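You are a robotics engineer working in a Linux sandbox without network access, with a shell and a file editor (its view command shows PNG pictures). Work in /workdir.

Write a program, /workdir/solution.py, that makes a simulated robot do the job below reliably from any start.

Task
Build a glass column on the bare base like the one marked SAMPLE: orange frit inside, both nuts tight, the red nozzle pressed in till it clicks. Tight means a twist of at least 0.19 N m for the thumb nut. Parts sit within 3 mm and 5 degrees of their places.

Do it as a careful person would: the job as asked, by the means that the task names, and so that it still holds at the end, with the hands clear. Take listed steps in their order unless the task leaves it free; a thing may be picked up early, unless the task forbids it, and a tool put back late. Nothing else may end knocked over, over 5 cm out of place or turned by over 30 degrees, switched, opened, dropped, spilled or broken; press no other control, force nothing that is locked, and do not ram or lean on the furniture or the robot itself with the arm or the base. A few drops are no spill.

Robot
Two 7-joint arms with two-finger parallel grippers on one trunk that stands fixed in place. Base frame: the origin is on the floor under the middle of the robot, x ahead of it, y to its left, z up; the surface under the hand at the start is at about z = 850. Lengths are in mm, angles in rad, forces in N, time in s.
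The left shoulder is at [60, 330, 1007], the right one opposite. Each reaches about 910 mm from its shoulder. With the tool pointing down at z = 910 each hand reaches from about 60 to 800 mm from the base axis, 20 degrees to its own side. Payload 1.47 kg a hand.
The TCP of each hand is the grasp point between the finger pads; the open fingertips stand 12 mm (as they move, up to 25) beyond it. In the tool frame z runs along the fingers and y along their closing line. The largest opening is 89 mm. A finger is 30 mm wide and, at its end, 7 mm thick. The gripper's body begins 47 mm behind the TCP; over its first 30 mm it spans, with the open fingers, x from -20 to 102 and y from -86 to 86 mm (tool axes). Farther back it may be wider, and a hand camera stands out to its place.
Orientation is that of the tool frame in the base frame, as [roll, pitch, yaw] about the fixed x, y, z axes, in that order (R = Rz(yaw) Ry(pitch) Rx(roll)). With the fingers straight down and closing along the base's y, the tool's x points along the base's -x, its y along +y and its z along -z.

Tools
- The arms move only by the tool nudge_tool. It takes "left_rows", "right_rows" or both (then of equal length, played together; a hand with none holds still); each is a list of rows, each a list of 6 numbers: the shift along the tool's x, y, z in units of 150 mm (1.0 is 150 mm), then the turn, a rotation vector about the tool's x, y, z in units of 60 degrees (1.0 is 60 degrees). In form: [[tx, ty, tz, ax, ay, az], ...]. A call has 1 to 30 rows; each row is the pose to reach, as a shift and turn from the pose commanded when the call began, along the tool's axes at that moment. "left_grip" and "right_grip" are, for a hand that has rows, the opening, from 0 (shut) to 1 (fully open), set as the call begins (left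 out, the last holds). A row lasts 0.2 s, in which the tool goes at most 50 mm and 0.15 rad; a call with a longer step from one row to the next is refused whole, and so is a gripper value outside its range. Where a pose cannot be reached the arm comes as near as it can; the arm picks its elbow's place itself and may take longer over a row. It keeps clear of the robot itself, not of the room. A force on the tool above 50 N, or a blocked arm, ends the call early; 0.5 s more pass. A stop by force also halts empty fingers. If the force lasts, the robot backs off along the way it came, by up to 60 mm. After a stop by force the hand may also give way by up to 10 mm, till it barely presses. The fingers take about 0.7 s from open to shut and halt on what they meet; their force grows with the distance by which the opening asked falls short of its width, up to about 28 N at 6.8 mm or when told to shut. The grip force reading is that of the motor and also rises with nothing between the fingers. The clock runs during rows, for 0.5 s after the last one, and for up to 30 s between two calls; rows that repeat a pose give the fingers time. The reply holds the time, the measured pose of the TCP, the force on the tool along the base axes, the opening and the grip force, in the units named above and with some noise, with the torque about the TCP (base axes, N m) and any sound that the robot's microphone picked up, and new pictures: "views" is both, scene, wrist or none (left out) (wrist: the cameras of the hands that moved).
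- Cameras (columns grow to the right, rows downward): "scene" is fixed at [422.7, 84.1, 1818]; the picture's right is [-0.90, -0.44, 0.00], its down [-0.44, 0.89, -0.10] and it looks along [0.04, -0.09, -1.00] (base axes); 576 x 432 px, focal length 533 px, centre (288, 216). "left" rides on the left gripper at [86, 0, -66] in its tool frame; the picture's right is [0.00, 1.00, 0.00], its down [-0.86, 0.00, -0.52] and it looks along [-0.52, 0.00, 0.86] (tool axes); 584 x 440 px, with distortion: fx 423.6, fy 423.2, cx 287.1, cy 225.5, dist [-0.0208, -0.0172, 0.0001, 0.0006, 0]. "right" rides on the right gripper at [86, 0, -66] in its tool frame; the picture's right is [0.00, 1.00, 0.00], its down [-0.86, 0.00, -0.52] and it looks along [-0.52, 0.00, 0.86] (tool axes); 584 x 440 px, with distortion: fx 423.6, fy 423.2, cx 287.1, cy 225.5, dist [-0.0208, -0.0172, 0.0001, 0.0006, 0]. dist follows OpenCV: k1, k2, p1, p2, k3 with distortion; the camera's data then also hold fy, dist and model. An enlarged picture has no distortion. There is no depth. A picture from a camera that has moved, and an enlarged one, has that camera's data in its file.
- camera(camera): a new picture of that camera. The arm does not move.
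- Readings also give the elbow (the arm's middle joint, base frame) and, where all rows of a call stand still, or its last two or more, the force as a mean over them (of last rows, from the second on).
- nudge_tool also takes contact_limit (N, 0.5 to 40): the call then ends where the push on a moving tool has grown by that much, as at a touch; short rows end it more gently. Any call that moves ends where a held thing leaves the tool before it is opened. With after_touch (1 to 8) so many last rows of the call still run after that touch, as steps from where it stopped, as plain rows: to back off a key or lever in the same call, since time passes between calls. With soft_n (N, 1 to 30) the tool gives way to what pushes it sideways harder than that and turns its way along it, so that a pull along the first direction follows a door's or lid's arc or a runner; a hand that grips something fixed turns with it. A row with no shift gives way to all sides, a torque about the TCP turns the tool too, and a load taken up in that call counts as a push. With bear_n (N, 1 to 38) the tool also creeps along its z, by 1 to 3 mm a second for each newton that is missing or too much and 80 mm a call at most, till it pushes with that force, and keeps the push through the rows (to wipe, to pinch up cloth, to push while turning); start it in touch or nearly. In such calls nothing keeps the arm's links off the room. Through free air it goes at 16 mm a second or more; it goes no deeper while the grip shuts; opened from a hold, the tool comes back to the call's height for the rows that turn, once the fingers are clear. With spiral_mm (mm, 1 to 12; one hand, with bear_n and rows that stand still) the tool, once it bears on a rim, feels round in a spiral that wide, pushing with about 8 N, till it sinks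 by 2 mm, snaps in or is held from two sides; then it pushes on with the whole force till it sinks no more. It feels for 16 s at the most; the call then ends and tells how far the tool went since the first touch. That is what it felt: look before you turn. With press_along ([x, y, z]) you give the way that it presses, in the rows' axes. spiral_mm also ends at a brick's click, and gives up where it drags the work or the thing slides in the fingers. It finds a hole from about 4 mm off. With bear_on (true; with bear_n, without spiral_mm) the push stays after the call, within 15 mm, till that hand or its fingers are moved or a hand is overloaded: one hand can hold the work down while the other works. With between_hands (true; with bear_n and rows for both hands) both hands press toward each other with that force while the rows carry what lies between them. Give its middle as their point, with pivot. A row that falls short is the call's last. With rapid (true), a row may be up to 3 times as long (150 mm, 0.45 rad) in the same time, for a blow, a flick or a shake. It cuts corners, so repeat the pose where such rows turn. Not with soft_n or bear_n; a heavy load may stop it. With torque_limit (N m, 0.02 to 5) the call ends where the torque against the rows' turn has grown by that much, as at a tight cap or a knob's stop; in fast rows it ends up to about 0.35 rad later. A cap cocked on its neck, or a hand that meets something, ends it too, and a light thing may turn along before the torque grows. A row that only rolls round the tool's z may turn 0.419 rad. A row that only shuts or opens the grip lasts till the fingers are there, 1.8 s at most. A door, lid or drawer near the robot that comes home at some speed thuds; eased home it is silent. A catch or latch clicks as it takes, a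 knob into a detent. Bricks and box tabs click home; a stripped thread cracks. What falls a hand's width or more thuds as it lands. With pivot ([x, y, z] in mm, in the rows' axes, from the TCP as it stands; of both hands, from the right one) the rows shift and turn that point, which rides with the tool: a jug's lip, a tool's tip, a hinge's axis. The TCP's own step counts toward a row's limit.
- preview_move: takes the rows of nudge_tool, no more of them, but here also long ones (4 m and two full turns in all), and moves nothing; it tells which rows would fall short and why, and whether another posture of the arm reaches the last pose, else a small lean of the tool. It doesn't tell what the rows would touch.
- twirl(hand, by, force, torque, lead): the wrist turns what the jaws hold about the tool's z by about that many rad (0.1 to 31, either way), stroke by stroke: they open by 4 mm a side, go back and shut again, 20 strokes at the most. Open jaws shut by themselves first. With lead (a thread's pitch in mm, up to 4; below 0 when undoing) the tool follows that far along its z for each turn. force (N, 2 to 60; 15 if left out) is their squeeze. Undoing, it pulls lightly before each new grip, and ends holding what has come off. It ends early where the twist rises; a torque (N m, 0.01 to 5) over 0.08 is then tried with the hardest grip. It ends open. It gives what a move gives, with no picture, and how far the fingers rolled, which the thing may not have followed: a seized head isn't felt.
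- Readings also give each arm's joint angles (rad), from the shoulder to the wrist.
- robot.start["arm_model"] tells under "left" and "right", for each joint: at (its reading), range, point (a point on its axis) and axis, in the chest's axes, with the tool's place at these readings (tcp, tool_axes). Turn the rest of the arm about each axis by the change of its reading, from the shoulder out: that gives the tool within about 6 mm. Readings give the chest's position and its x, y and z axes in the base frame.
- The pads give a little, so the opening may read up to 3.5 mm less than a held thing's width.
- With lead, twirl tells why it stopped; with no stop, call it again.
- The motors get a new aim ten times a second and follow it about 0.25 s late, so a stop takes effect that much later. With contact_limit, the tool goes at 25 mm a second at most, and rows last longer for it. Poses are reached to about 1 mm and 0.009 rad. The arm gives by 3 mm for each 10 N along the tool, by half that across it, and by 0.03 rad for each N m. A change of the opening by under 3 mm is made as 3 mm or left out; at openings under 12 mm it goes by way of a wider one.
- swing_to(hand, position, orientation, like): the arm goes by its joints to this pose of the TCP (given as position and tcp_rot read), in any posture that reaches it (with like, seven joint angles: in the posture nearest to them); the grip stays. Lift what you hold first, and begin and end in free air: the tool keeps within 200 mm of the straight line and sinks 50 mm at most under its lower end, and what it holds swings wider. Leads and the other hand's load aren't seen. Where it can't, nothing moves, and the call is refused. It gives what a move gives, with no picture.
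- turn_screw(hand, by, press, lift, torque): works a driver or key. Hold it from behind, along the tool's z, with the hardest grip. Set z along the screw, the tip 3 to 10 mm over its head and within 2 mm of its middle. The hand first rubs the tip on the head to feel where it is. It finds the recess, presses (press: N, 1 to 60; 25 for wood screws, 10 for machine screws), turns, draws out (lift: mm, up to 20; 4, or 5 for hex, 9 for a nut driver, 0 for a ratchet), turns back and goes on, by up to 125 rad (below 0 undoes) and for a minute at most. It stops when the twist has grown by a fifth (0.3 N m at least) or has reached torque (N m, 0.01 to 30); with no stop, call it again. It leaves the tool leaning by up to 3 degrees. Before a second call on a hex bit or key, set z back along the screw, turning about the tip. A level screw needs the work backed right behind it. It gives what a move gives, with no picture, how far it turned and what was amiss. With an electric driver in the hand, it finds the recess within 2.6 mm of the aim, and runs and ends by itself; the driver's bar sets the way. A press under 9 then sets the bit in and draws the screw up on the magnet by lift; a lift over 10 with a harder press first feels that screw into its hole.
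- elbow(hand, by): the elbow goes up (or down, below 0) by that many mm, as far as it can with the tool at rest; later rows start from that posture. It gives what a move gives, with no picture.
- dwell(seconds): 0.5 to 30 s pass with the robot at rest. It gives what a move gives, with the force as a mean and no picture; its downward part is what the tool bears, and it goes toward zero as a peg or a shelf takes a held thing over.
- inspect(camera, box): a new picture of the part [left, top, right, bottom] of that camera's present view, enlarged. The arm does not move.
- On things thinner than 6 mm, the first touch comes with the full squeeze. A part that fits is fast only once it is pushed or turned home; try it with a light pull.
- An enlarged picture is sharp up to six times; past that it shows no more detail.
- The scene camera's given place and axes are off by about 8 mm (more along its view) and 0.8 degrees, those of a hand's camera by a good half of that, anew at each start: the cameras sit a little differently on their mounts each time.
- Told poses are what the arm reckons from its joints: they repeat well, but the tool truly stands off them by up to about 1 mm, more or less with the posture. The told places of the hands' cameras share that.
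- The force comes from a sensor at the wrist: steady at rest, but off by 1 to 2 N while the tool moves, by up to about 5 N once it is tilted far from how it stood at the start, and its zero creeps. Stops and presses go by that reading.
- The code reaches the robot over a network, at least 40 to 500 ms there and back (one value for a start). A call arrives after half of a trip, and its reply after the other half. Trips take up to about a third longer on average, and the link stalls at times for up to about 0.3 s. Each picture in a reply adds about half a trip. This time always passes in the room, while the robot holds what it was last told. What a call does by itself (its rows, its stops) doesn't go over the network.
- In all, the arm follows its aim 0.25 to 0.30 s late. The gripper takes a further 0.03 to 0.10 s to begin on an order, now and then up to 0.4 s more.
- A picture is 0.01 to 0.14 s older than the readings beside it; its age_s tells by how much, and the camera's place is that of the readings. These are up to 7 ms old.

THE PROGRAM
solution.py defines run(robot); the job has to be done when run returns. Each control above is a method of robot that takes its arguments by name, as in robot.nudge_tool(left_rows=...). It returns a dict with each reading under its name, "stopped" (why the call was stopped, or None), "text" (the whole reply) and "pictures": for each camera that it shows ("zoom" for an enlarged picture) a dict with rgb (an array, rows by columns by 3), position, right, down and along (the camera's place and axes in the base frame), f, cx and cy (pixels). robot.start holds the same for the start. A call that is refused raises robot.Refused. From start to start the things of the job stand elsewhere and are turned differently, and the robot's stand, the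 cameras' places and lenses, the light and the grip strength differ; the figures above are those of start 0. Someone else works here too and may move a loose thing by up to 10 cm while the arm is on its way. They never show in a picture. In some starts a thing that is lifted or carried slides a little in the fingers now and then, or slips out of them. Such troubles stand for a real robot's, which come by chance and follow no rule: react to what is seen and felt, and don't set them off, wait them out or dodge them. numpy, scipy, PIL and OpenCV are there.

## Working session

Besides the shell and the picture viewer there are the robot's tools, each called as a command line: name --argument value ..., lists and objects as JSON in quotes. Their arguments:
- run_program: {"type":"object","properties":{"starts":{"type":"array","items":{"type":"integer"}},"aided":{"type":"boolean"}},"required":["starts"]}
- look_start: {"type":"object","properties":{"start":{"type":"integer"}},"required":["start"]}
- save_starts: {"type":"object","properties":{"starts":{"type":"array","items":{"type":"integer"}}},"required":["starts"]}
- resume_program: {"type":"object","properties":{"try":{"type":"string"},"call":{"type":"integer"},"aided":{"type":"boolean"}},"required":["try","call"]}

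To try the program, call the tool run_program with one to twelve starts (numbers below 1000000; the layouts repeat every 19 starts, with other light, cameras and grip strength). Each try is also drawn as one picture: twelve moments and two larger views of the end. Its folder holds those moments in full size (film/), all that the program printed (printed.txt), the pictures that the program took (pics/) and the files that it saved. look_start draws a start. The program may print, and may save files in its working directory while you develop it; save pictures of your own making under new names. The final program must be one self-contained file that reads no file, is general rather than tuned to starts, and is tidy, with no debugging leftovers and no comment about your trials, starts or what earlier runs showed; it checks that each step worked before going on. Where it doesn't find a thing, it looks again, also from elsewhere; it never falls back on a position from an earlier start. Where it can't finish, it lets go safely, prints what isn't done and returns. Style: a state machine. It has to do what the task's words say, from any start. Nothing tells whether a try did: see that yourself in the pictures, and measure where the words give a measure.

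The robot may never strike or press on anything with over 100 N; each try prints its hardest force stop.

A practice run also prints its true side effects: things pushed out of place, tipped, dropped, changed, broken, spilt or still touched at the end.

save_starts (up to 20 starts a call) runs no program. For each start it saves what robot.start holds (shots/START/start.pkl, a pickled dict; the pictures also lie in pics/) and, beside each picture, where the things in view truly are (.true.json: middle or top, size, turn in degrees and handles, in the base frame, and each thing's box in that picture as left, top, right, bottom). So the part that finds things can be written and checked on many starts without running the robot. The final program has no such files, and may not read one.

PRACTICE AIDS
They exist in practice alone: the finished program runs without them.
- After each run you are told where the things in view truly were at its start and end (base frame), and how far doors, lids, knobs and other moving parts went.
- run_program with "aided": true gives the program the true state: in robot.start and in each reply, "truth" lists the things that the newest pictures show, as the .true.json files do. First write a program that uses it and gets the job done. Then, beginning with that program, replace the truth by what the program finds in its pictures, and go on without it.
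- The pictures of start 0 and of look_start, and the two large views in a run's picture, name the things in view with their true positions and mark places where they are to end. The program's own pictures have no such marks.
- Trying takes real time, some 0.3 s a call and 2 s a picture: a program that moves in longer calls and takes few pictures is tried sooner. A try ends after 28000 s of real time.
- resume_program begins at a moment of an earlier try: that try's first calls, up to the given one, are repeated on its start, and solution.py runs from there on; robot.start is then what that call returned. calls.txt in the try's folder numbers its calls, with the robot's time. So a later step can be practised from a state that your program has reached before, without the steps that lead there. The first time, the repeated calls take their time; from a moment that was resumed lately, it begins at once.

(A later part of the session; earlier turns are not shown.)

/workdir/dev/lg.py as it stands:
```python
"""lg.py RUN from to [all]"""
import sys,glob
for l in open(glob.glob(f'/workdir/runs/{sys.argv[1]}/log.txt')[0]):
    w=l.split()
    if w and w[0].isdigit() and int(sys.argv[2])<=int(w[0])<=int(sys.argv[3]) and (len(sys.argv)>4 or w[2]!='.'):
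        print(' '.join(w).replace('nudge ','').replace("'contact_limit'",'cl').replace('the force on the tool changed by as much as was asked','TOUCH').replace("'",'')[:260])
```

```bash
cd /workdir && python3 dev/lg.py 035_start63 474 745 a | head -400
```

```text
474 1110 SCREW 6
475 1112 . swing l 0 p [489.3, -75.3, 1068.9] F [-0.5, -0.9, -0.7] Mz 0.06 w 88.7 0.1
476 1114 . swing l 0 p [464.5, -105.9, 1056.3] F [-1.2, -0.4, -1.0] Mz 0.0 w 88.7 0.1
477 1116 . l 4 {left_grip: 0.4} p [464.5, -105.8, 1056.0] F [-0.7, -0.1, -1.0] Mz 0.0 w 35.6 0.0
478 1118 . l 4 {cl: 5} p [464.4, -106.1, 1020.5] F [-0.9, -0.1, -0.9] Mz -0.01 w 35.6 0.1
479 1119 . l 1 {cl: 5} p [465.3, -105.6, 1019.0] F [-0.9, -0.1, -0.9] Mz -0.01 w 35.6 0.0
480 1120 . l 1 {cl: 5} p [465.1, -107.0, 1020.7] F [-0.8, -0.3, -0.9] Mz -0.01 w 35.6 0.0
481 1120 . l 1 {cl: 5} p [465.0, -105.9, 1020.3] F [-1.0, -0.3, -1.1] Mz -0.01 w 35.6 0.0
482 1186 . twirl l 0 {by: 14.95, lead: 1.0} p [465.1, -101.0, 1017.3] F [-0.8, -0.1, -1.3] Mz 0.0 w 37.5 0.1 {fingers rolled: 14.94, strokes: 8}
483 1188 . l 3 p [465.3, -100.7, 1048.5] F [-0.6, 0.0, -1.0] Mz -0.01 w 37.5 0.1
483 1188 PLAN 6
483 1188 CHECK 6
484 1189 . l 1 p [464.9, -100.7, 1056.6] F [-0.8, 0.1, -1.6] Mz -0.01 w 37.5 0.1
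485 1190 . swing l 0 p [441.7, -110.0, 1064.0] F [0.0, -0.5, -2.1] Mz 0.0 w 37.5 0.0
486 1192 . swing l 0 p [481.9, -29.8, 1074.9] F [0.2, -1.2, -1.6] Mz 0.03 w 37.5 0.0
487 1193 . l 1 {left_grip: 1.0} p [482.1, -30.0, 1075.5] F [0.3, -1.2, -1.7] Mz 0.02 w 88.7 0.1
488 1194 . l 1 {views: wrist} p [482.0, -30.0, 1075.5] F [0.3, -1.1, -1.7] Mz 0.02 w 88.7 0.0
489 1196 . swing l 0 p [470.9, -24.3, 1073.4] F [0.2, -1.1, -1.3] Mz 0.07 w 88.7 0.1
490 1198 . swing l 0 p [445.2, -53.3, 1075.6] F [0.1, -1.4, -1.0] Mz 0.14 w 88.7 0.1
491 1199 . l 1 {views: wrist} p [445.3, -53.2, 1075.6] F [-0.2, -1.4, -0.9] Mz 0.15 w 88.7 0.1
491 1199 base 2 base [493.6 -92.1 856.5] tilt 0.0 s 0.00 yaw -151.2 err [10.6 37.9 -0.5] ttilt 0
491 1199 !! CHECK: the base is not where it was
491 1199 RECOVER 6
491 1199 PLAN 6
491 1199 SEARCH 6
492 1203 . swing l 0 p [495.0, 38.6, 1110.5] F [-0.4, -0.8, -1.1] Mz 0.05 w 88.7 0.0
493 1206 . swing l 0 p [458.8, 112.2, 1149.1] F [-0.8, -0.1, -1.0] Mz -0.01 w 88.7 0.1
494 1207 . l 1 {views: wrist} p [458.7, 112.0, 1149.0] F [-0.7, -0.1, -1.1] Mz 0.0 w 88.7 0.1
495 1209 . swing l 0 p [472.6, 128.1, 1159.4] F [-0.7, 0.0, -1.2] Mz -0.01 w 88.7 0.1
496 1210 . swing l 0 p [494.6, 149.1, 1151.1] F [-0.8, 0.0, -1.1] Mz -0.01 w 88.7 0.0
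497 1213 . swing l 0 p [514.3, 185.3, 1154.0] F [-0.8, 0.0, -1.2] Mz -0.02 w 88.7 0.0
498 1214 . l 1 {views: wrist} p [514.3, 185.2, 1153.9] F [-0.8, 0.3, -1.2] Mz -0.02 w 88.7 0.1
499 1215 . swing l 0 p [537.2, 264.3, 1152.9] F [-0.8, 0.0, -1.3] Mz 0.01 w 88.7 0.0
500 1217 . swing l 0 p [544.0, 337.9, 1166.0] F [-0.6, 0.1, -1.5] Mz 0.0 w 88.7 0.1
501 1218 . l 1 {views: wrist} p [544.0, 337.7, 1165.9] F [-0.8, 0.1, -1.4] Mz 0.01 w 88.7 0.0
502 1220 . swing l 0 p [615.8, 212.8, 1169.0] F [-0.5, -0.4, -1.5] Mz 0.01 w 88.7 0.0
503 1221 . l 1 {views: wrist} p [615.6, 213.1, 1169.3] F [-0.5, -0.3, -1.5] Mz 0.01 w 88.7 0.0
504 1223 . swing l 0 p [691.6, 271.3, 1160.2] F [-0.5, -0.6, -0.7] Mz 0.05 w 88.7 0.0
505 1224 . l 1 {views: wrist} p [691.6, 271.3, 1159.9] F [-0.6, -0.6, -0.8] Mz 0.05 w 88.7 0.0
506 1226 . swing l 0 p [682.9, 49.1, 1159.4] F [-1.0, -0.3, -0.3] Mz -0.01 w 88.7 0.0
507 1227 . l 1 {views: wrist} p [683.1, 49.6, 1159.4] F [-0.9, -0.5, -0.4] Mz 0.01 w 88.7 0.1
508 1229 . swing l 0 p [585.9, 186.0, 1175.6] F [-1.2, 0.1, -0.8] Mz -0.05 w 88.7 0.1
509 1231 . l 1 {views: wrist} p [585.7, 187.5, 1177.0] F [-1.2, -0.1, -0.5] Mz -0.05 w 88.7 0.0
510 1233 . swing l 0 p [551.1, 283.6, 1149.7] F [-0.8, 0.1, -1.1] Mz -0.01 w 88.7 0.1
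511 1234 . l 1 {views: wrist} p [551.2, 283.6, 1149.4] F [-0.7, 0.0, -1.3] Mz -0.01 w 88.7 0.2
512 1236 . swing l 0 p [411.8, 478.0, 1167.8] F [-1.1, 0.2, -0.9] Mz -0.01 w 88.7 0.1
513 1239 . swing l 0 p [219.5, 550.5, 1152.0] F [-0.9, 0.2, -1.0] Mz -0.01 w 88.7 0.1
514 1240 . swing r 0 p [442.0, -371.6, 1156.5] F [0.3, -0.9, 0.1] Mz 0.0 w 88.3 0.1
515 1243 . swing r 0 p [459.6, -49.6, 1148.8] F [0.3, -0.7, 0.5] Mz 0.01 w 88.3 0.1
516 1245 . r 1 {views: wrist} p [458.3, -48.5, 1149.0] F [0.2, -0.6, 0.5] Mz 0.01 w 88.3 0.1
517 1247 . swing r 0 p [515.0, -121.5, 1153.7] F [0.2, -0.8, 0.2] Mz 0.0 w 88.3 0.1
518 1248 . r 1 {views: wrist} p [514.9, -121.3, 1153.8] F [0.1, -0.8, 0.3] Mz 0.0 w 88.3 0.0
519 1249 . swing r 0 p [543.6, -274.4, 1166.3] F [0.2, -0.6, 1.0] Mz 0.0 w 88.3 0.1
520 1250 . r 1 {views: wrist} p [543.8, -274.1, 1166.0] F [0.2, -0.7, 0.7] Mz 0.01 w 88.3 0.0
521 1252 . swing r 0 p [615.6, -149.5, 1168.7] F [0.3, -0.3, 0.3] Mz 0.03 w 88.3 0.1
522 1253 . r 1 {views: wrist} p [615.7, -150.1, 1168.8] F [0.3, -0.8, 0.6] Mz 0.02 w 88.3 0.1
523 1255 . swing r 0 p [691.1, -208.6, 1159.6] F [0.0, -0.6, 0.5] Mz 0.05 w 88.3 0.1
524 1256 . r 1 {views: wrist} p [691.1, -208.3, 1159.8] F [-0.2, -0.6, 0.8] Mz 0.05 w 88.3 0.0
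525 1258 . swing r 0 p [682.9, 14.1, 1158.8] F [-0.3, -0.6, 0.3] Mz 0.06 w 88.3 0.1
526 1259 . r 1 {views: wrist} p [683.1, 13.8, 1159.1] F [-0.2, -0.8, 0.5] Mz 0.07 w 88.3 0.0
527 1260 . swing r 0 p [585.7, -123.2, 1176.6] F [-0.1, -0.9, 0.2] Mz 0.02 w 88.3 0.0
528 1261 . r 1 {views: wrist} p [585.7, -123.6, 1176.0] F [0.0, -0.7, 0.4] Mz 0.01 w 88.3 0.0
529 1263 . swing r 0 p [551.4, -219.9, 1149.7] F [0.4, -0.9, 0.6] Mz 0.01 w 88.3 0.1
530 1264 . r 1 {views: wrist} p [551.4, -220.3, 1149.3] F [0.3, -0.7, 0.4] Mz 0.01 w 88.3 0.1
530 1264 base 5 base [ 482.7 -132.5 856.7] tilt 0.0 s 0.38 yaw 118.8 err [-0.3 -2.5 -0.3] ttilt 0
530 1264 stock level 849.5 edge 405.0 | base [ 482.7 -132.5 856.7] tilt 0.0 s 0.38 | base [ 650.8 -371.7 855.1] tilt 0.0 s 0.57 | parts board [597.6 114.1 856. ] tilt 0.0 s 0.62 | thumb nut [ 462.5 -104.6 1000.1] tilt 0.0 s 0.00 | nozzle [479.4 161.6 865.9] ti
530 1264 PLAN 6
530 1264 CHECK 6
531 1272 . swing r 0 p [498.4, -136.9, 1098.0] F [0.4, -0.7, 0.2] Mz 0.01 w 88.3 0.1
532 1273 . r 1 {views: wrist} p [498.6, -137.0, 1098.0] F [0.3, -0.8, 0.4] Mz 0.01 w 88.3 0.1
533 1275 . swing r 0 p [497.3, -125.5, 1097.9] F [0.1, -1.1, 0.4] Mz 0.0 w 88.3 0.0
534 1276 . r 1 {views: wrist} p [497.3, -125.5, 1097.8] F [0.1, -0.9, 0.5] Mz 0.0 w 88.3 0.1
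534 1276 base 2 base [ 482.3 -132. 856.3] tilt 0.0 s 0.48 yaw 119.5 err [-0.7 -2. -0.7] ttilt 0
534 1276 check thumb nut [ 466.2 -102. 999.1] tilt 0.0 s 0.67 off [ 1.1 -0.8 -3. ] err [ 0.2 -2. 0.1] ttilt 0
534 1276 PLAN 7
534 1276 TIGHTEN 7
535 1278 . swing r 0 p [465.7, -103.5, 1038.9] F [0.1, -0.9, 0.5] Mz 0.0 w 88.3 0.0
536 1280 . r 4 {right_grip: 0.4} p [465.7, -103.4, 1038.8] F [0.1, -0.9, 0.7] Mz 0.0 w 36.0 0.1
537 1282 . r 2 {cl: 5} p [467.4, -102.4, 1020.2] F [0.1, -0.4, 0.4] Mz 0.01 w 36.0 0.0
538 1283 . r 1 {cl: 5} p [467.0, -101.3, 1020.0] F [0.2, -0.7, 0.4] Mz 0.02 w 36.0 0.1
539 1284 . r 1 {cl: 5} p [466.2, -102.8, 1019.8] F [0.1, -0.7, 0.2] Mz 0.02 w 36.0 0.2
540 1284 . r 1 {cl: 5} p [466.6, -102.5, 1019.8] F [0.1, -0.6, 0.1] Mz 0.01 w 36.0 0.1
541 1286 . r 4 {right_grip: 0.0} p [466.9, -101.9, 1019.9] F [1.4, -0.2, 0.7] Mz 0.02 w 23.2 27.8
542 1288 . r 4 {bear_n: 8} p [466.9, -101.8, 1019.7] F [-2.0, -2.2, 8.4] Mz 0.02 w 23.2 27.7
543 1295 . r 30 {bear_n: 8, torque_limit: 0.29} p [464.9, -99.6, 1019.1] F [-7.0, 0.3, 9.5] Mz 0.01 w 23.2 28.0
544 1296 . r 2 p [464.9, -99.6, 1019.1] F [-2.5, 2.5, 3.7] Mz 0.03 w 23.2 27.9
545 1297 . r 1 {right_grip: 0.4} p [464.9, -99.6, 1019.1] F [0.3, -0.7, 0.4] Mz 0.01 w 36.3 0.1
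546 1298 . r 3 p [465.5, -101.8, 1047.2] F [0.2, -0.6, 0.5] Mz 0.01 w 36.3 0.0
547 1302 . swing r 0 p [498.3, -161.0, 1048.8] F [0.0, -0.8, 0.6] Mz 0.01 w 36.3 0.1
548 1303 . r 4 {right_grip: 0.4} p [498.3, -160.7, 1048.9] F [0.0, -0.7, 0.1] Mz 0.01 w 36.3 0.0
549 1305 . r 3 {cl: 5} p [499.5, -159.7, 1019.6] F [0.1, -0.8, 0.6] Mz 0.02 w 36.3 0.0
550 1307 . r 4 {right_grip: 0.0} p [499.4, -159.8, 1019.6] F [-0.3, -1.1, 0.7] Mz -0.11 w 23.6 28.0
551 1308 . r 4 {bear_n: 8} p [499.4, -159.7, 1019.2] F [-2.7, -1.9, 8.5] Mz -0.01 w 23.2 28.0
552 1315 . r 30 {bear_n: 8, torque_limit: 0.33} p [499.4, -159.6, 1018.6] F [-2.0, -1.6, 7.1] Mz 0.05 w 23.2 27.9
553 1316 . r 2 p [499.4, -159.7, 1018.6] F [-1.8, -1.7, 5.9] Mz 0.05 w 23.2 28.3
554 1318 . r 1 {right_grip: 0.4} p [499.5, -159.8, 1018.8] F [0.1, -0.8, 0.0] Mz 0.02 w 36.3 0.0
555 1319 . r 3 p [499.2, -160.1, 1045.6] F [0.1, -0.8, 0.0] Mz 0.01 w 36.3 0.3
556 1322 . swing r 0 p [465.5, -103.3, 1048.7] F [0.3, -0.8, 0.4] Mz 0.01 w 36.3 0.0
557 1324 . r 4 {right_grip: 0.4} p [465.6, -103.5, 1048.8] F [0.3, -1.1, 0.4] Mz 0.0 w 36.3 0.1
558 1326 . r 3 {cl: 5} p [466.7, -102.3, 1019.8] F [0.1, -0.8, 0.6] Mz 0.01 w 36.3 0.0
559 1328 . r 4 {right_grip: 0.0} p [467.1, -102.2, 1020.2] F [0.3, -0.8, 0.7] Mz 0.05 w 24.8 27.4
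560 1329 . r 4 {bear_n: 8} p [467.0, -102.2, 1020.0] F [-2.4, -2.6, 8.8] Mz 0.05 w 24.8 27.5
561 1336 . r 30 {bear_n: 8, torque_limit: 0.26} p [465.0, -99.7, 1019.4] F [-5.2, 1.8, 6.8] Mz 0.04 w 24.8 27.4
562 1337 . r 2 p [465.0, -99.8, 1019.5] F [-3.0, 0.4, 3.9] Mz 0.06 w 24.8 28.3
563 1339 . r 1 {right_grip: 0.4} p [465.0, -99.9, 1019.5] F [0.4, -0.9, 0.2] Mz 0.01 w 35.6 0.1
564 1340 . r 3 p [466.6, -101.8, 1046.8] F [-0.1, -0.8, 0.3] Mz 0.01 w 35.6 0.0
565 1343 . swing r 0 p [498.1, -161.0, 1048.5] F [0.2, -1.1, 0.1] Mz 0.02 w 35.6 0.1
566 1344 . r 1 {right_grip: 0.4} p [498.1, -160.8, 1048.5] F [0.0, -0.8, 0.4] Mz 0.02 w 35.6 0.1
567 1346 . r 3 {cl: 5} p [500.0, -159.4, 1020.5] F [0.0, -0.8, 0.3] Mz 0.01 w 35.6 0.0
568 1347 . r 1 {cl: 5} p [499.0, -159.6, 1020.3] F [0.1, -1.0, 0.2] Mz 0.01 w 35.6 0.0
569 1349 . r 4 {right_grip: 0.0} p [499.3, -159.7, 1020.0] F [0.6, -1.0, 0.4] Mz 0.09 w 24.8 27.7
570 1350 . r 4 {bear_n: 8} p [499.4, -159.8, 1019.5] F [-2.4, -2.0, 8.2] Mz 0.04 w 24.8 28.0
571 1356 . r 30 {bear_n: 8, torque_limit: 0.27} p [500.0, -159.6, 1017.0] F [0.0, -1.6, 1.6] Mz -0.09 w 23.2 27.9 row 18 (right hand): the torque grew by the amount asked
572 1357 . r 1 {right_grip: 0.4} p [500.0, -159.6, 1016.9] F [0.1, -0.7, 0.3] Mz 0.01 w 36.3 0.1
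573 1359 . r 3 p [500.1, -159.9, 1048.2] F [-0.4, -0.9, 0.4] Mz 0.01 w 36.3 0.0
574 1361 . swing r 0 p [465.7, -103.0, 1048.8] F [0.3, -0.6, 0.2] Mz 0.02 w 36.3 0.1
575 1362 . r 4 {right_grip: 0.4} p [465.7, -103.8, 1048.9] F [0.3, -1.0, 0.5] Mz 0.02 w 36.3 0.0
576 1364 . r 3 {cl: 5} p [466.9, -101.3, 1019.6] F [0.4, -0.9, 0.4] Mz 0.01 w 36.3 0.1
577 1365 . r 1 {cl: 5} p [467.1, -102.4, 1019.9] F [0.0, -0.8, 0.5] Mz 0.02 w 36.3 0.2
578 1366 . r 1 {cl: 5} p [467.1, -102.3, 1019.8] F [0.2, -0.6, 0.6] Mz 0.02 w 36.3 0.2
579 1367 . r 1 {cl: 5} p [467.1, -102.3, 1019.9] F [0.0, -0.8, 0.4] Mz 0.02 w 36.3 0.0
580 1368 . r 1 {cl: 5} p [465.9, -102.5, 1019.6] F [0.1, -0.9, 0.5] Mz 0.01 w 36.3 0.1
581 1370 . r 4 {right_grip: 0.0} p [466.9, -102.0, 1020.2] F [2.6, 0.6, 0.2] Mz 0.01 w 24.5 27.6
582 1371 . r 4 {bear_n: 8} p [466.9, -101.9, 1019.8] F [-3.1, -2.4, 8.7] Mz -0.02 w 24.5 28.4
583 1378 . r 30 {bear_n: 8, torque_limit: 0.33} p [465.0, -99.9, 1018.4] F [-3.9, 0.2, 9.1] Mz 0.09 w 23.2 28.2
584 1379 . r 2 p [465.0, -100.0, 1018.5] F [1.3, 2.9, 2.9] Mz 0.08 w 23.2 27.6
585 1381 . r 1 {right_grip: 0.4} p [464.9, -99.9, 1018.5] F [-0.1, -0.6, 0.4] Mz 0.02 w 36.3 0.0
586 1382 . r 3 p [465.7, -102.0, 1046.4] F [0.2, -0.5, 0.5] Mz 0.02 w 36.3 0.1
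587 1384 . swing r 0 p [498.2, -137.0, 1092.4] F [0.1, -0.7, 0.6] Mz 0.02 w 36.3 0.0
588 1385 . r 1 {right_grip: 1.0} p [498.0, -136.0, 1091.7] F [0.1, -0.9, 0.5] Mz 0.01 w 88.7 0.1
589 1386 . r 1 {views: wrist} p [498.0, -136.0, 1091.7] F [0.2, -0.9, 0.4] Mz 0.01 w 88.7 0.1
590 1388 . swing r 0 p [497.3, -124.8, 1091.8] F [-0.1, -0.7, 0.3] Mz 0.02 w 88.7 0.1
591 1388 . r 1 {views: wrist} p [497.5, -125.3, 1092.3] F [0.3, -0.6, 0.5] Mz 0.01 w 88.7 0.0
591 1388 base 2 base [ 482.7 -132.1 856.1] tilt 0.0 s 0.52 yaw 119.7 err [-0.3 -2.1 -0.9] ttilt 0
592 1391 . swing r 0 p [499.0, -161.4, 1039.4] F [0.2, -0.7, 0.4] Mz 0.02 w 88.7 0.0
593 1393 . r 4 {right_grip: 0.4} p [498.8, -161.1, 1039.5] F [0.1, -0.5, 0.4] Mz 0.01 w 35.6 0.0
594 1395 . r 2 {cl: 5} p [499.8, -158.7, 1019.6] F [0.0, -0.9, 0.3] Mz 0.01 w 35.6 0.0
595 1396 . r 1 {cl: 5} p [499.8, -159.2, 1019.7] F [0.2, -0.9, 0.6] Mz 0.02 w 35.6 0.1
596 1396 . r 1 {cl: 5} p [500.1, -160.5, 1019.6] F [-0.1, -0.7, 0.4] Mz 0.02 w 35.6 0.0
597 1397 . r 1 {cl: 5} p [498.8, -159.3, 1019.7] F [-0.1, -0.8, 0.4] Mz 0.02 w 35.6 0.2
598 1398 . r 1 {cl: 5} p [500.1, -160.4, 1019.6] F [-0.2, -0.8, 0.5] Mz 0.02 w 35.6 0.1
599 1400 . r 4 {right_grip: 0.0} p [500.4, -161.1, 1019.7] F [0.9, -3.3, 0.4] Mz -0.02 w 24.8 27.3
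600 1401 . r 4 {bear_n: 8} p [500.7, -161.0, 1019.4] F [-1.9, -5.2, 5.1] Mz -0.01 w 24.8 28.0
601 1403 . r 30 {bear_n: 8, torque_limit: 0.33} p [500.9, -159.1, 1018.5] F [1.1, -1.6, 0.9] Mz -0.01 w 23.2 28.0 row 7 (right hand): the torque grew by the amount asked
602 1404 . r 1 {right_grip: 0.4} p [500.8, -159.0, 1018.5] F [-0.1, -0.7, 0.4] Mz 0.02 w 36.3 0.1
603 1406 . r 3 p [500.6, -158.9, 1048.1] F [0.2, -0.9, 0.0] Mz 0.02 w 36.3 0.0
604 1407 . swing r 0 p [465.7, -103.5, 1048.7] F [0.0, -0.7, 0.2] Mz 0.01 w 36.3 0.1
605 1409 . r 4 {right_grip: 0.4} p [465.9, -103.7, 1048.8] F [0.0, -0.7, 0.4] Mz 0.01 w 36.3 0.1
606 1411 . r 3 {cl: 5} p [467.0, -102.0, 1019.8] F [0.1, -1.0, 0.4] Mz 0.02 w 36.3 0.0
607 1412 . r 4 {right_grip: 0.0} p [466.7, -102.5, 1019.9] F [-2.1, -1.4, 0.6] Mz 0.05 w 24.8 28.1
608 1414 . r 4 {bear_n: 8} p [466.7, -102.5, 1019.7] F [-3.1, -2.0, 7.7] Mz 0.06 w 24.8 28.0
609 1425 . r 30 {bear_n: 8, torque_limit: 0.26} p [467.7, -101.9, 1017.3] F [-2.0, -1.7, 9.0] Mz 0.12 w 23.2 27.5
610 1426 . r 2 p [467.8, -102.0, 1017.4] F [-0.2, -1.3, 4.5] Mz 0.08 w 23.2 27.6
611 1427 . r 1 {right_grip: 0.4} p [467.8, -102.1, 1017.4] F [0.2, -0.7, 0.2] Mz 0.01 w 36.3 0.1
612 1429 . r 3 p [466.7, -101.8, 1045.9] F [0.1, -0.7, 0.3] Mz 0.01 w 36.3 0.0
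613 1432 . swing r 0 p [499.2, -161.3, 1048.6] F [-0.3, -0.5, 0.3] Mz 0.02 w 36.3 0.0
614 1433 . r 4 {right_grip: 0.4} p [499.2, -161.0, 1048.8] F [-0.3, -0.5, 0.4] Mz 0.02 w 36.3 0.0
615 1435 . r 3 {cl: 5} p [499.6, -159.6, 1019.6] F [0.0, -0.5, 0.2] Mz 0.02 w 36.3 0.0
616 1437 . r 4 {right_grip: 0.0} p [500.4, -159.3, 1019.7] F [2.9, 0.2, 1.0] Mz -0.02 w 24.8 28.3
617 1438 . r 4 {bear_n: 8} p [500.2, -159.4, 1019.2] F [0.9, -0.7, 6.4] Mz -0.06 w 24.8 27.3
618 1440 . r 30 {bear_n: 8, torque_limit: 0.38} p [500.9, -159.5, 1017.8] F [1.4, -1.2, 0.9] Mz 0.04 w 23.6 27.7 row 7 (right hand): the torque grew by the amount asked
619 1442 . r 1 {right_grip: 0.4} p [500.8, -159.3, 1017.6] F [-0.1, -0.9, 0.2] Mz 0.02 w 35.6 0.0
620 1443 . r 3 p [500.3, -159.6, 1048.7] F [0.1, -0.6, 0.1] Mz 0.01 w 35.6 0.1
621 1444 . swing r 0 p [466.2, -103.6, 1048.6] F [0.1, -0.4, 0.5] Mz 0.02 w 35.6 0.0
622 1445 . r 1 {right_grip: 0.4} p [466.2, -103.6, 1048.7] F [0.1, -0.6, 0.5] Mz 0.02 w 35.6 0.1
623 1447 . r 3 {cl: 5} p [466.8, -102.2, 1019.3] F [-0.1, -0.6, 0.3] Mz 0.02 w 35.6 0.1
624 1449 . r 4 {right_grip: 0.0} p [467.1, -102.2, 1019.8] F [-1.0, -1.7, 5.3] Mz 0.1 w 24.8 27.4
625 1450 . r 4 {bear_n: 8} p [467.0, -102.2, 1019.6] F [-2.8, -2.2, 8.3] Mz 0.07 w 24.8 28.4
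626 1460 . r 30 {bear_n: 8, torque_limit: 0.25} p [467.7, -102.1, 1017.0] F [0.2, -1.8, 6.9] Mz 0.22 w 23.2 27.5
627 1462 . r 2 p [467.7, -102.2, 1017.0] F [0.6, -1.2, 5.7] Mz 0.15 w 23.2 27.7
628 1463 . r 1 {right_grip: 0.4} p [467.6, -102.3, 1017.1] F [0.1, -0.5, 0.2] Mz 0.02 w 36.3 0.2
629 1465 . r 3 p [467.1, -102.5, 1044.4] F [0.1, -1.1, 0.3] Mz 0.02 w 36.3 0.0
630 1466 . r 1 p [466.8, -102.3, 1048.8] F [-0.2, -0.7, 0.1] Mz 0.02 w 36.3 0.1
631 1469 . swing r 0 p [498.9, -160.7, 1048.6] F [0.2, -0.5, 0.1] Mz 0.02 w 36.3 0.1
632 1470 . r 4 {right_grip: 0.4} p [498.8, -160.4, 1048.6] F [0.2, -0.6, 0.2] Mz 0.02 w 36.3 0.1
633 1472 . r 3 {cl: 5} p [499.7, -159.1, 1019.9] F [0.2, -0.8, 0.2] Mz 0.01 w 36.3 0.1
634 1473 . r 1 {cl: 5} p [499.8, -160.4, 1020.0] F [0.1, -0.4, 0.3] Mz 0.01 w 36.3 0.3
635 1474 . r 1 {cl: 5} p [499.5, -159.4, 1019.4] F [-0.2, -0.5, 0.4] Mz 0.02 w 36.3 0.0
636 1476 . r 4 {right_grip: 0.0} p [500.2, -159.9, 1020.1] F [1.7, -1.0, 1.2] Mz -0.04 w 24.8 27.9
637 1477 . r 4 {bear_n: 8} p [500.3, -159.9, 1019.2] F [-1.8, -1.8, 6.8] Mz -0.06 w 24.8 27.8
638 1479 . r 30 {bear_n: 8, torque_limit: 0.38} p [500.9, -159.3, 1018.0] F [1.5, -1.5, 0.9] Mz 0.01 w 23.6 27.8 row 7 (right hand): the torque grew by the amount asked
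639 1480 . r 2 p [500.9, -159.3, 1018.1] F [0.5, -2.6, 1.5] Mz 0.11 w 23.6 28.0
640 1481 . r 1 {right_grip: 0.4} p [500.9, -159.2, 1018.0] F [-0.1, -0.7, 0.2] Mz 0.02 w 35.6 0.0
641 1483 . r 3 p [501.1, -159.3, 1049.1] F [0.3, -0.8, 0.3] Mz 0.01 w 35.6 0.0
642 1484 . swing r 0 p [466.1, -103.4, 1049.3] F [0.3, -0.7, 0.2] Mz 0.01 w 35.6 0.1
643 1485 . r 1 {right_grip: 0.4} p [466.1, -103.4, 1049.2] F [0.3, -0.7, 0.3] Mz 0.01 w 35.6 0.1
644 1487 . r 3 {cl: 5} p [466.4, -102.5, 1018.9] F [0.0, -0.8, 0.3] Mz 0.02 w 35.6 0.1
645 1488 . r 1 {cl: 5} p [467.5, -102.5, 1020.0] F [0.1, -0.4, 0.2] Mz 0.02 w 35.6 0.0
646 1489 . r 1 {cl: 5} p [467.4, -102.5, 1018.9] F [0.3, -0.6, 0.2] Mz 0.02 w 35.6 0.1
647 1490 . r 1 {cl: 5} p [466.2, -101.8, 1020.2] F [0.0, -0.3, 0.1] Mz 0.02 w 35.6 0.1
648 1490 . r 1 {cl: 5} p [467.4, -102.0, 1020.3] F [0.1, -0.8, 0.2] Mz 0.01 w 35.6 0.0
649 1492 . r 4 {right_grip: 0.0} p [467.1, -101.9, 1019.2] F [-2.6, -1.7, 1.4] Mz 0.07 w 24.8 27.7
650 1494 . r 4 {bear_n: 8} p [467.0, -101.9, 1018.9] F [-3.3, -2.6, 8.0] Mz 0.04 w 24.8 28.3
651 1498 . r 30 {bear_n: 8, torque_limit: 0.27} p [467.5, -101.9, 1016.5] F [-0.1, -0.3, 0.2] Mz -0.29 w 23.2 28.1 row 13 (right hand): the torque grew by the amount asked
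652 1499 . r 1 {right_grip: 0.4} p [467.5, -102.0, 1016.5] F [-0.4, -1.0, 0.3] Mz 0.02 w 36.3 0.0
653 1500 . r 3 p [467.5, -102.2, 1048.3] F [0.2, -0.4, 0.3] Mz 0.02 w 36.3 0.0
654 1502 . swing r 0 p [496.6, -122.1, 1091.4] F [0.2, -0.6, 0.7] Mz 0.02 w 36.3 0.0
655 1503 . r 1 {right_grip: 1.0} p [496.7, -122.2, 1092.2] F [-0.1, -0.6, 0.4] Mz 0.01 w 88.7 0.0
656 1504 . r 1 {views: wrist} p [496.7, -122.2, 1092.2] F [0.2, -0.8, 0.2] Mz 0.01 w 88.7 0.0
657 1506 . swing r 0 p [487.5, -116.3, 1091.9] F [0.4, -1.1, 0.1] Mz 0.01 w 88.7 0.0
658 1507 . r 1 {views: wrist} p [486.8, -116.3, 1091.9] F [0.3, -0.8, 0.3] Mz 0.01 w 88.7 0.0
658 1507 base 2 base [ 483.6 -134.1 855.8] tilt 0.0 s 0.46 yaw 119.9 err [-0.4 -2.1 -1.2] ttilt 0
659 1509 . swing r 0 p [499.8, -162.8, 1039.2] F [0.0, -1.1, 0.1] Mz 0.02 w 88.7 0.0
660 1511 . r 4 {right_grip: 0.4} p [499.8, -162.6, 1039.7] F [0.2, -0.9, 0.2] Mz 0.02 w 35.6 0.0
661 1512 . r 3 {cl: 5} p [500.8, -161.9, 1019.5] F [0.2, -1.0, 0.1] Mz 0.02 w 35.6 0.0
662 1514 . r 4 {right_grip: 0.0} p [500.8, -162.1, 1019.5] F [0.9, -1.0, 0.1] Mz 0.0 w 24.8 28.6
663 1515 . r 4 {bear_n: 8} p [500.9, -162.2, 1018.5] F [-2.3, -3.4, 7.0] Mz -0.03 w 24.8 27.7
664 1517 . r 30 {bear_n: 8, torque_limit: 0.35} p [501.2, -161.3, 1017.5] F [2.7, -1.7, 0.0] Mz 0.02 w 23.2 28.2 row 6 (right hand): the torque grew by the amount asked
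665 1518 . r 2 p [501.2, -161.4, 1017.6] F [1.2, -2.3, 1.2] Mz 0.04 w 23.2 28.0
666 1519 . r 1 {right_grip: 0.4} p [501.1, -161.3, 1017.5] F [0.0, -0.8, 0.5] Mz 0.02 w 36.3 0.0
667 1521 . r 3 p [501.5, -161.4, 1048.6] F [0.1, -0.6, 0.0] Mz 0.02 w 36.3 0.1
668 1522 . swing r 0 p [467.1, -105.2, 1049.1] F [-0.1, -0.6, 0.2] Mz 0.01 w 36.3 0.0
669 1524 . r 4 {right_grip: 0.4} p [467.4, -105.5, 1049.1] F [0.2, -0.8, 0.2] Mz 0.02 w 36.3 0.1
670 1525 . r 3 {cl: 5} p [467.1, -104.3, 1019.0] F [0.1, -0.6, 0.3] Mz 0.02 w 36.3 0.1
671 1526 . r 1 {cl: 5} p [467.2, -104.3, 1019.3] F [-0.2, -0.7, 0.4] Mz 0.02 w 36.3 0.0
672 1527 . r 1 {cl: 5} p [468.6, -103.8, 1019.3] F [0.3, -0.5, 0.3] Mz 0.02 w 36.3 0.2
673 1528 . r 1 {cl: 5} p [467.2, -104.3, 1019.3] F [0.0, -0.8, 0.3] Mz 0.02 w 36.3 0.1
674 1529 . r 1 {cl: 5} p [468.4, -104.0, 1019.3] F [0.1, -0.8, 0.4] Mz 0.02 w 36.3 0.0
675 1531 . r 4 {right_grip: 0.0} p [467.7, -104.5, 1019.0] F [-3.0, -2.2, 1.2] Mz 0.07 w 23.2 28.0
676 1532 . r 4 {bear_n: 8} p [467.6, -104.3, 1018.8] F [-4.2, -2.8, 8.7] Mz 0.09 w 23.2 27.5
677 1535 . r 30 {bear_n: 8, torque_limit: 0.23} p [467.4, -104.3, 1018.9] F [-0.6, -1.0, 1.0] Mz -0.11 w 23.2 28.2 row 5 (right hand): the torque grew by the amount asked
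678 1536 . r 1 {right_grip: 0.4} p [467.4, -104.4, 1018.8] F [0.3, -0.8, 0.3] Mz 0.02 w 36.3 0.1
679 1537 . r 3 p [467.7, -104.4, 1048.4] F [0.4, -0.7, 0.1] Mz 0.03 w 36.3 0.0
680 1540 . swing r 0 p [500.2, -131.2, 1092.0] F [0.3, -0.8, 0.3] Mz 0.01 w 36.3 0.1
681 1541 . r 1 {right_grip: 1.0} p [499.7, -130.8, 1091.1] F [0.3, -0.6, 0.3] Mz 0.01 w 88.7 0.0
682 1542 . r 1 {views: wrist} p [499.7, -130.8, 1091.2] F [0.2, -0.7, 0.6] Mz 0.01 w 88.7 0.2
683 1544 . swing r 0 p [494.3, -121.6, 1091.4] F [0.0, -0.5, 0.2] Mz 0.02 w 88.7 0.1
684 1545 . r 1 {views: wrist} p [494.4, -121.7, 1091.5] F [-0.1, -0.7, 0.2] Mz 0.02 w 88.7 0.0
684 1545 base 2 base [ 484. -134.4 855.9] tilt 0.0 s 0.47 yaw 119.7 err [-0. -1.4 -1.1] ttilt 0
684 1545 PLAN 7
684 1545 plan right nozzle direct pitch 0 [-0. 0. 22.]
684 1545 PICK 7
685 1547 . swing r 0 p [521.2, 12.8, 1042.2] F [0.1, -0.9, -0.1] Mz 0.02 w 88.7 0.0
686 1549 . swing r 0 p [479.2, 161.2, 1042.1] F [0.4, -0.5, 0.5] Mz 0.03 w 88.7 0.1
687 1551 . r 4 {right_grip: 0.31} p [479.5, 161.6, 1042.1] F [0.2, -0.4, 0.3] Mz 0.02 w 28.5 0.1
688 1552 . r 1 {views: wrist} p [479.5, 161.7, 1042.0] F [0.1, -0.6, 0.4] Mz 0.02 w 28.5 0.1
688 1552 part nozzle [480.6 160.3 864.8] tilt 0.0 s 0.81 raw 0.81 err [-0.4 -1.7 -0.2] ttilt 0
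689 1553 . r 1 p [479.6, 161.7, 1049.3] F [0.1, -0.8, -0.1] Mz 0.02 w 28.5 0.1
690 1554 . swing r 0 p [480.9, 160.6, 1048.8] F [0.3, -0.6, -0.2] Mz 0.02 w 28.5 0.0
691 1560 . r 13 {cl: 5} p [480.6, 160.9, 921.2] F [0.0, -0.2, 0.5] Mz 0.03 w 28.5 0.1
692 1560 . r 1 {views: wrist} p [480.7, 161.0, 921.7] F [0.1, -0.4, 0.3] Mz 0.03 w 28.5 0.1
692 1560 part nozzle [480.8 160.1 864.8] tilt 0.0 s 0.65 raw 0.65 err [-0.2 -1.9 -0.2] ttilt 0
693 1562 . r 2 {cl: 5} p [481.8, 161.2, 909.2] F [0.2, -0.6, 0.6] Mz 0.03 w 28.5 0.0
694 1563 . r 1 {cl: 5} p [481.5, 161.2, 908.8] F [0.4, -0.6, 0.3] Mz 0.03 w 28.5 0.1
695 1567 . r 15 {cl: 3.0} p [481.2, 161.3, 886.3] F [0.1, -0.5, 0.5] Mz 0.03 w 28.5 0.1
696 1568 . r 4 {right_grip: 0.08} p [481.3, 161.4, 886.6] F [0.4, -0.5, 0.5] Mz 0.04 w 13.9 18.6
697 1570 . r 4 {cl: 5} p [481.0, 161.5, 922.3] F [0.4, -0.8, 0.2] Mz 0.02 w 13.9 19.0
698 1571 . r 1 {views: wrist} p [481.0, 161.4, 921.8] F [0.2, -0.7, 0.3] Mz 0.03 w 13.9 19.9
698 1571 hand nozzle [-0.1 -0.1 21.8] moved [-0. -0.1 -0.4] pitch -0.2 s 0.48 err [-0.2 -0.9 0.2] ttilt 0
698 1571 PLAN 7
698 1571 plan right nozzle direct pitch 0 [-0.1 -0.1 21.8]
698 1571 INSERT 7
699 1573 . r 2 p [481.0, 161.4, 941.0] F [0.4, -0.7, 0.1] Mz 0.02 w 13.9 19.7
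700 1575 . r 9 p [528.0, 23.5, 1000.1] F [0.2, -0.5, 0.3] Mz 0.02 w 13.9 19.6
701 1577 . swing r 0 p [528.2, 21.7, 1000.0] F [0.2, -0.7, 0.1] Mz 0.02 w 13.9 19.6
702 1580 . r 10 p [523.2, -111.1, 1061.1] F [-0.1, -0.3, 0.3] Mz 0.03 w 13.9 19.6
703 1581 . swing r 0 p [523.1, -112.6, 1062.1] F [0.5, -0.6, 0.2] Mz 0.02 w 13.9 19.0
704 1582 . r 1 {views: wrist} p [523.2, -112.0, 1061.6] F [0.2, -0.3, 0.1] Mz 0.03 w 13.9 18.6
705 1584 . r 9 p [445.3, -156.0, 1060.4] F [-0.1, -0.4, -0.1] Mz 0.02 w 13.9 19.3
706 1585 . swing r 0 p [444.4, -156.8, 1061.6] F [0.2, -0.5, -0.1] Mz 0.02 w 13.9 18.8
707 1586 . r 1 {views: wrist} p [444.3, -156.8, 1061.4] F [0.3, -0.6, 0.1] Mz 0.03 w 13.9 19.5
707 1586 hand nozzle [-0.1 -0.1 21.7] moved [-0. -0. -0.1] pitch -0.3 s 0.50 err [-0.7 -1.5 -0.1] ttilt 0
707 1586 base 2 base [ 484.5 -134.3 856.4] tilt 0.0 s 0.44 yaw 119.1 err [ 0.5 -1.3 -0.6] ttilt 0
708 1589 . r 9 p [465.2, -145.3, 1059.9] F [0.0, -0.7, 0.0] Mz 0.04 w 13.9 18.9
709 1591 . swing r 0 p [465.0, -146.5, 1060.7] F [0.0, -0.8, 0.4] Mz 0.03 w 13.9 18.9
710 1593 . r 9 p [485.1, -132.7, 1061.0] F [0.1, -0.6, 0.4] Mz 0.03 w 13.9 18.7
711 1594 . swing r 0 p [484.1, -133.9, 1061.4] F [0.4, -0.7, 0.1] Mz 0.02 w 13.9 19.2
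712 1596 . r 3 {cl: 5} p [484.9, -134.0, 1034.7] F [0.2, -0.5, 0.5] Mz 0.04 w 13.9 19.2
713 1597 . r 1 {views: wrist} p [484.9, -134.0, 1034.8] F [0.4, -0.5, 0.4] Mz 0.04 w 13.9 19.0
713 1597 hand nozzle [-0.1 -0.1 21.6] moved [-0. 0. -0.1] pitch -0.4 s 0.55 err [ 0.1 -1.5 -0.7] ttilt 0
713 1597 base 3 base [ 484.5 -134.1 856.2] tilt 0.0 s 0.45 yaw 119.1 err [ 0.5 -1.1 -0.8] ttilt 0
714 1599 . r 1 {cl: 5} p [485.2, -132.4, 1028.6] F [0.2, -0.3, 0.4] Mz 0.04 w 13.9 19.2
715 1600 . r 1 {cl: 5} p [485.5, -132.4, 1028.7] F [0.1, -0.5, 0.3] Mz 0.03 w 13.9 19.2
716 1600 . r 1 {cl: 5} p [485.1, -133.1, 1028.8] F [0.4, -0.3, 0.3] Mz 0.03 w 13.9 19.6
717 1602 . r 6 {cl: 3.0} p [484.5, -132.7, 1026.0] F [0.6, 0.1, 0.7] Mz 0.03 w 13.9 19.1 row 4 (right hand): TOUCH
718 1613 . r 4 {bear_n: 6, spiral_mm: 3} p [484.1, -133.6, 1022.2] F [3.8, 1.2, 0.0] Mz 0.02 w 13.9 19.1 row 4 (right hand): it sank and bears again, or is held from two sides { since the first touch: [-0.6, -0.9, -1.4]}
719 1614 . r 6 {cl: 4} p [484.2, -133.7, 1022.6] F [0.3, -0.4, 0.5] Mz 0.03 w 13.9 19.1 row 3 (right hand): TOUCH
720 1616 . r 6 {cl: 6} p [484.4, -133.7, 1023.5] F [0.5, -0.4, 1.7] Mz 0.03 w 13.9 18.9 row 3 (right hand): TOUCH
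721 1617 . r 2 p [484.2, -133.5, 1023.7] F [3.5, 0.7, 1.7] Mz 0.03 w 13.9 18.9
722 1618 . r 2 p [484.2, -133.6, 1023.5] F [2.7, 1.5, 3.0] Mz 0.03 w 13.9 18.7
723 1619 . r 2 p [484.3, -133.4, 1022.8] F [0.5, -0.5, 4.6] Mz 0.03 w 13.9 19.0
724 1620 . r 2 p [484.3, -133.4, 1022.7] F [-0.7, -1.1, 5.7] Mz 0.04 w 13.9 19.7
725 1621 . r 2 p [484.4, -133.4, 1022.3] F [-1.0, -1.3, 7.9] Mz 0.03 w 13.9 19.1
726 1622 . r 2 p [484.2, -133.5, 1021.9] F [0.5, 0.5, 7.7] Mz 0.03 w 13.9 18.8
727 1624 . r 2 p [484.2, -133.4, 1021.6] F [0.7, -1.0, 8.4] Mz 0.03 w 13.9 18.9
728 1625 . r 2 p [484.4, -133.3, 1021.1] F [-1.4, -1.6, 10.1] Mz 0.03 w 13.9 18.8
729 1626 . r 2 p [484.2, -133.4, 1020.8] F [-0.3, -0.1, 9.2] Mz 0.04 w 13.9 19.0
730 1627 . r 2 p [484.2, -133.4, 1020.6] F [-0.9, -0.4, 11.5] Mz 0.04 w 13.9 19.4
731 1628 . r 2 p [484.2, -133.4, 1020.6] F [-0.8, 0.1, 11.3] Mz 0.03 w 13.9 19.3
732 1629 . r 2 p [484.3, -133.4, 1020.5] F [-1.5, -1.9, 12.9] Mz 0.03 w 13.9 19.1
733 1630 . r 2 p [484.1, -133.5, 1020.2] F [-0.3, -0.4, 13.7] Mz 0.03 w 13.9 19.0
734 1631 . r 2 p [484.1, -133.4, 1016.4] F [2.1, 0.9, 10.1] Mz 0.03 w 13.6 19.1 {heard: snap}
735 1632 . r 2 p [484.2, -133.3, 1016.6] F [1.2, 0.7, 5.3] Mz 0.02 w 13.6 18.8
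736 1634 . r 1 {right_grip: 0.31} p [484.2, -133.3, 1016.6] F [0.2, -0.5, 0.1] Mz 0.02 w 27.9 0.1
737 1636 . r 4 {cl: 5} p [482.8, -134.7, 1048.9] F [0.2, -0.5, 0.2] Mz 0.02 w 27.9 0.0
737 1636 CHECK 7
738 1638 . swing r 0 p [492.5, -135.6, 1070.6] F [0.0, -0.6, 0.0] Mz 0.02 w 27.9 0.1
739 1639 . swing r 0 p [500.4, -138.5, 1091.8] F [-0.1, -0.6, 0.2] Mz 0.01 w 27.9 0.1
740 1641 . r 1 {right_grip: 1.0} p [500.3, -138.4, 1091.4] F [0.0, -0.6, 0.1] Mz 0.02 w 88.7 0.0
741 1642 . r 1 {views: wrist} p [500.3, -138.5, 1091.4] F [0.3, -0.6, 0.2] Mz 0.02 w 88.7 0.1
742 1643 . swing r 0 p [499.3, -127.0, 1091.6] F [0.1, -0.5, 0.3] Mz 0.01 w 88.7 0.0
743 1644 . r 1 {views: wrist} p [499.3, -127.3, 1091.5] F [0.3, -0.7, 0.4] Mz 0.02 w 88.7 0.0
743 1644 base 2 base [ 483.9 -134.6 856.1] tilt 0.0 s 0.40 yaw 119.8 err [-0.1 -1.6 -0.9] ttilt 0
743 1644 check nozzle [ 484.5 -135.2 996.4] tilt 0.0 s 0.67 off [-0.8 -0.2 0.8] err [-0.5 -2.2 -0.6] ttilt 2
743 1644 PLAN 8
743 1644 FINISH 8
744 1647 . swing r 0 p [431.1, -415.3, 1134.9] F [0.2, -0.6, 0.1] Mz 0.01 w 88.7 0.0
745 1648 . swing r 0 p [219.3, -549.3, 1151.8] F [0.2, -0.6, 0.2] Mz 0.02 w 88.7 0.2
745 1648 !! The column is built.
```

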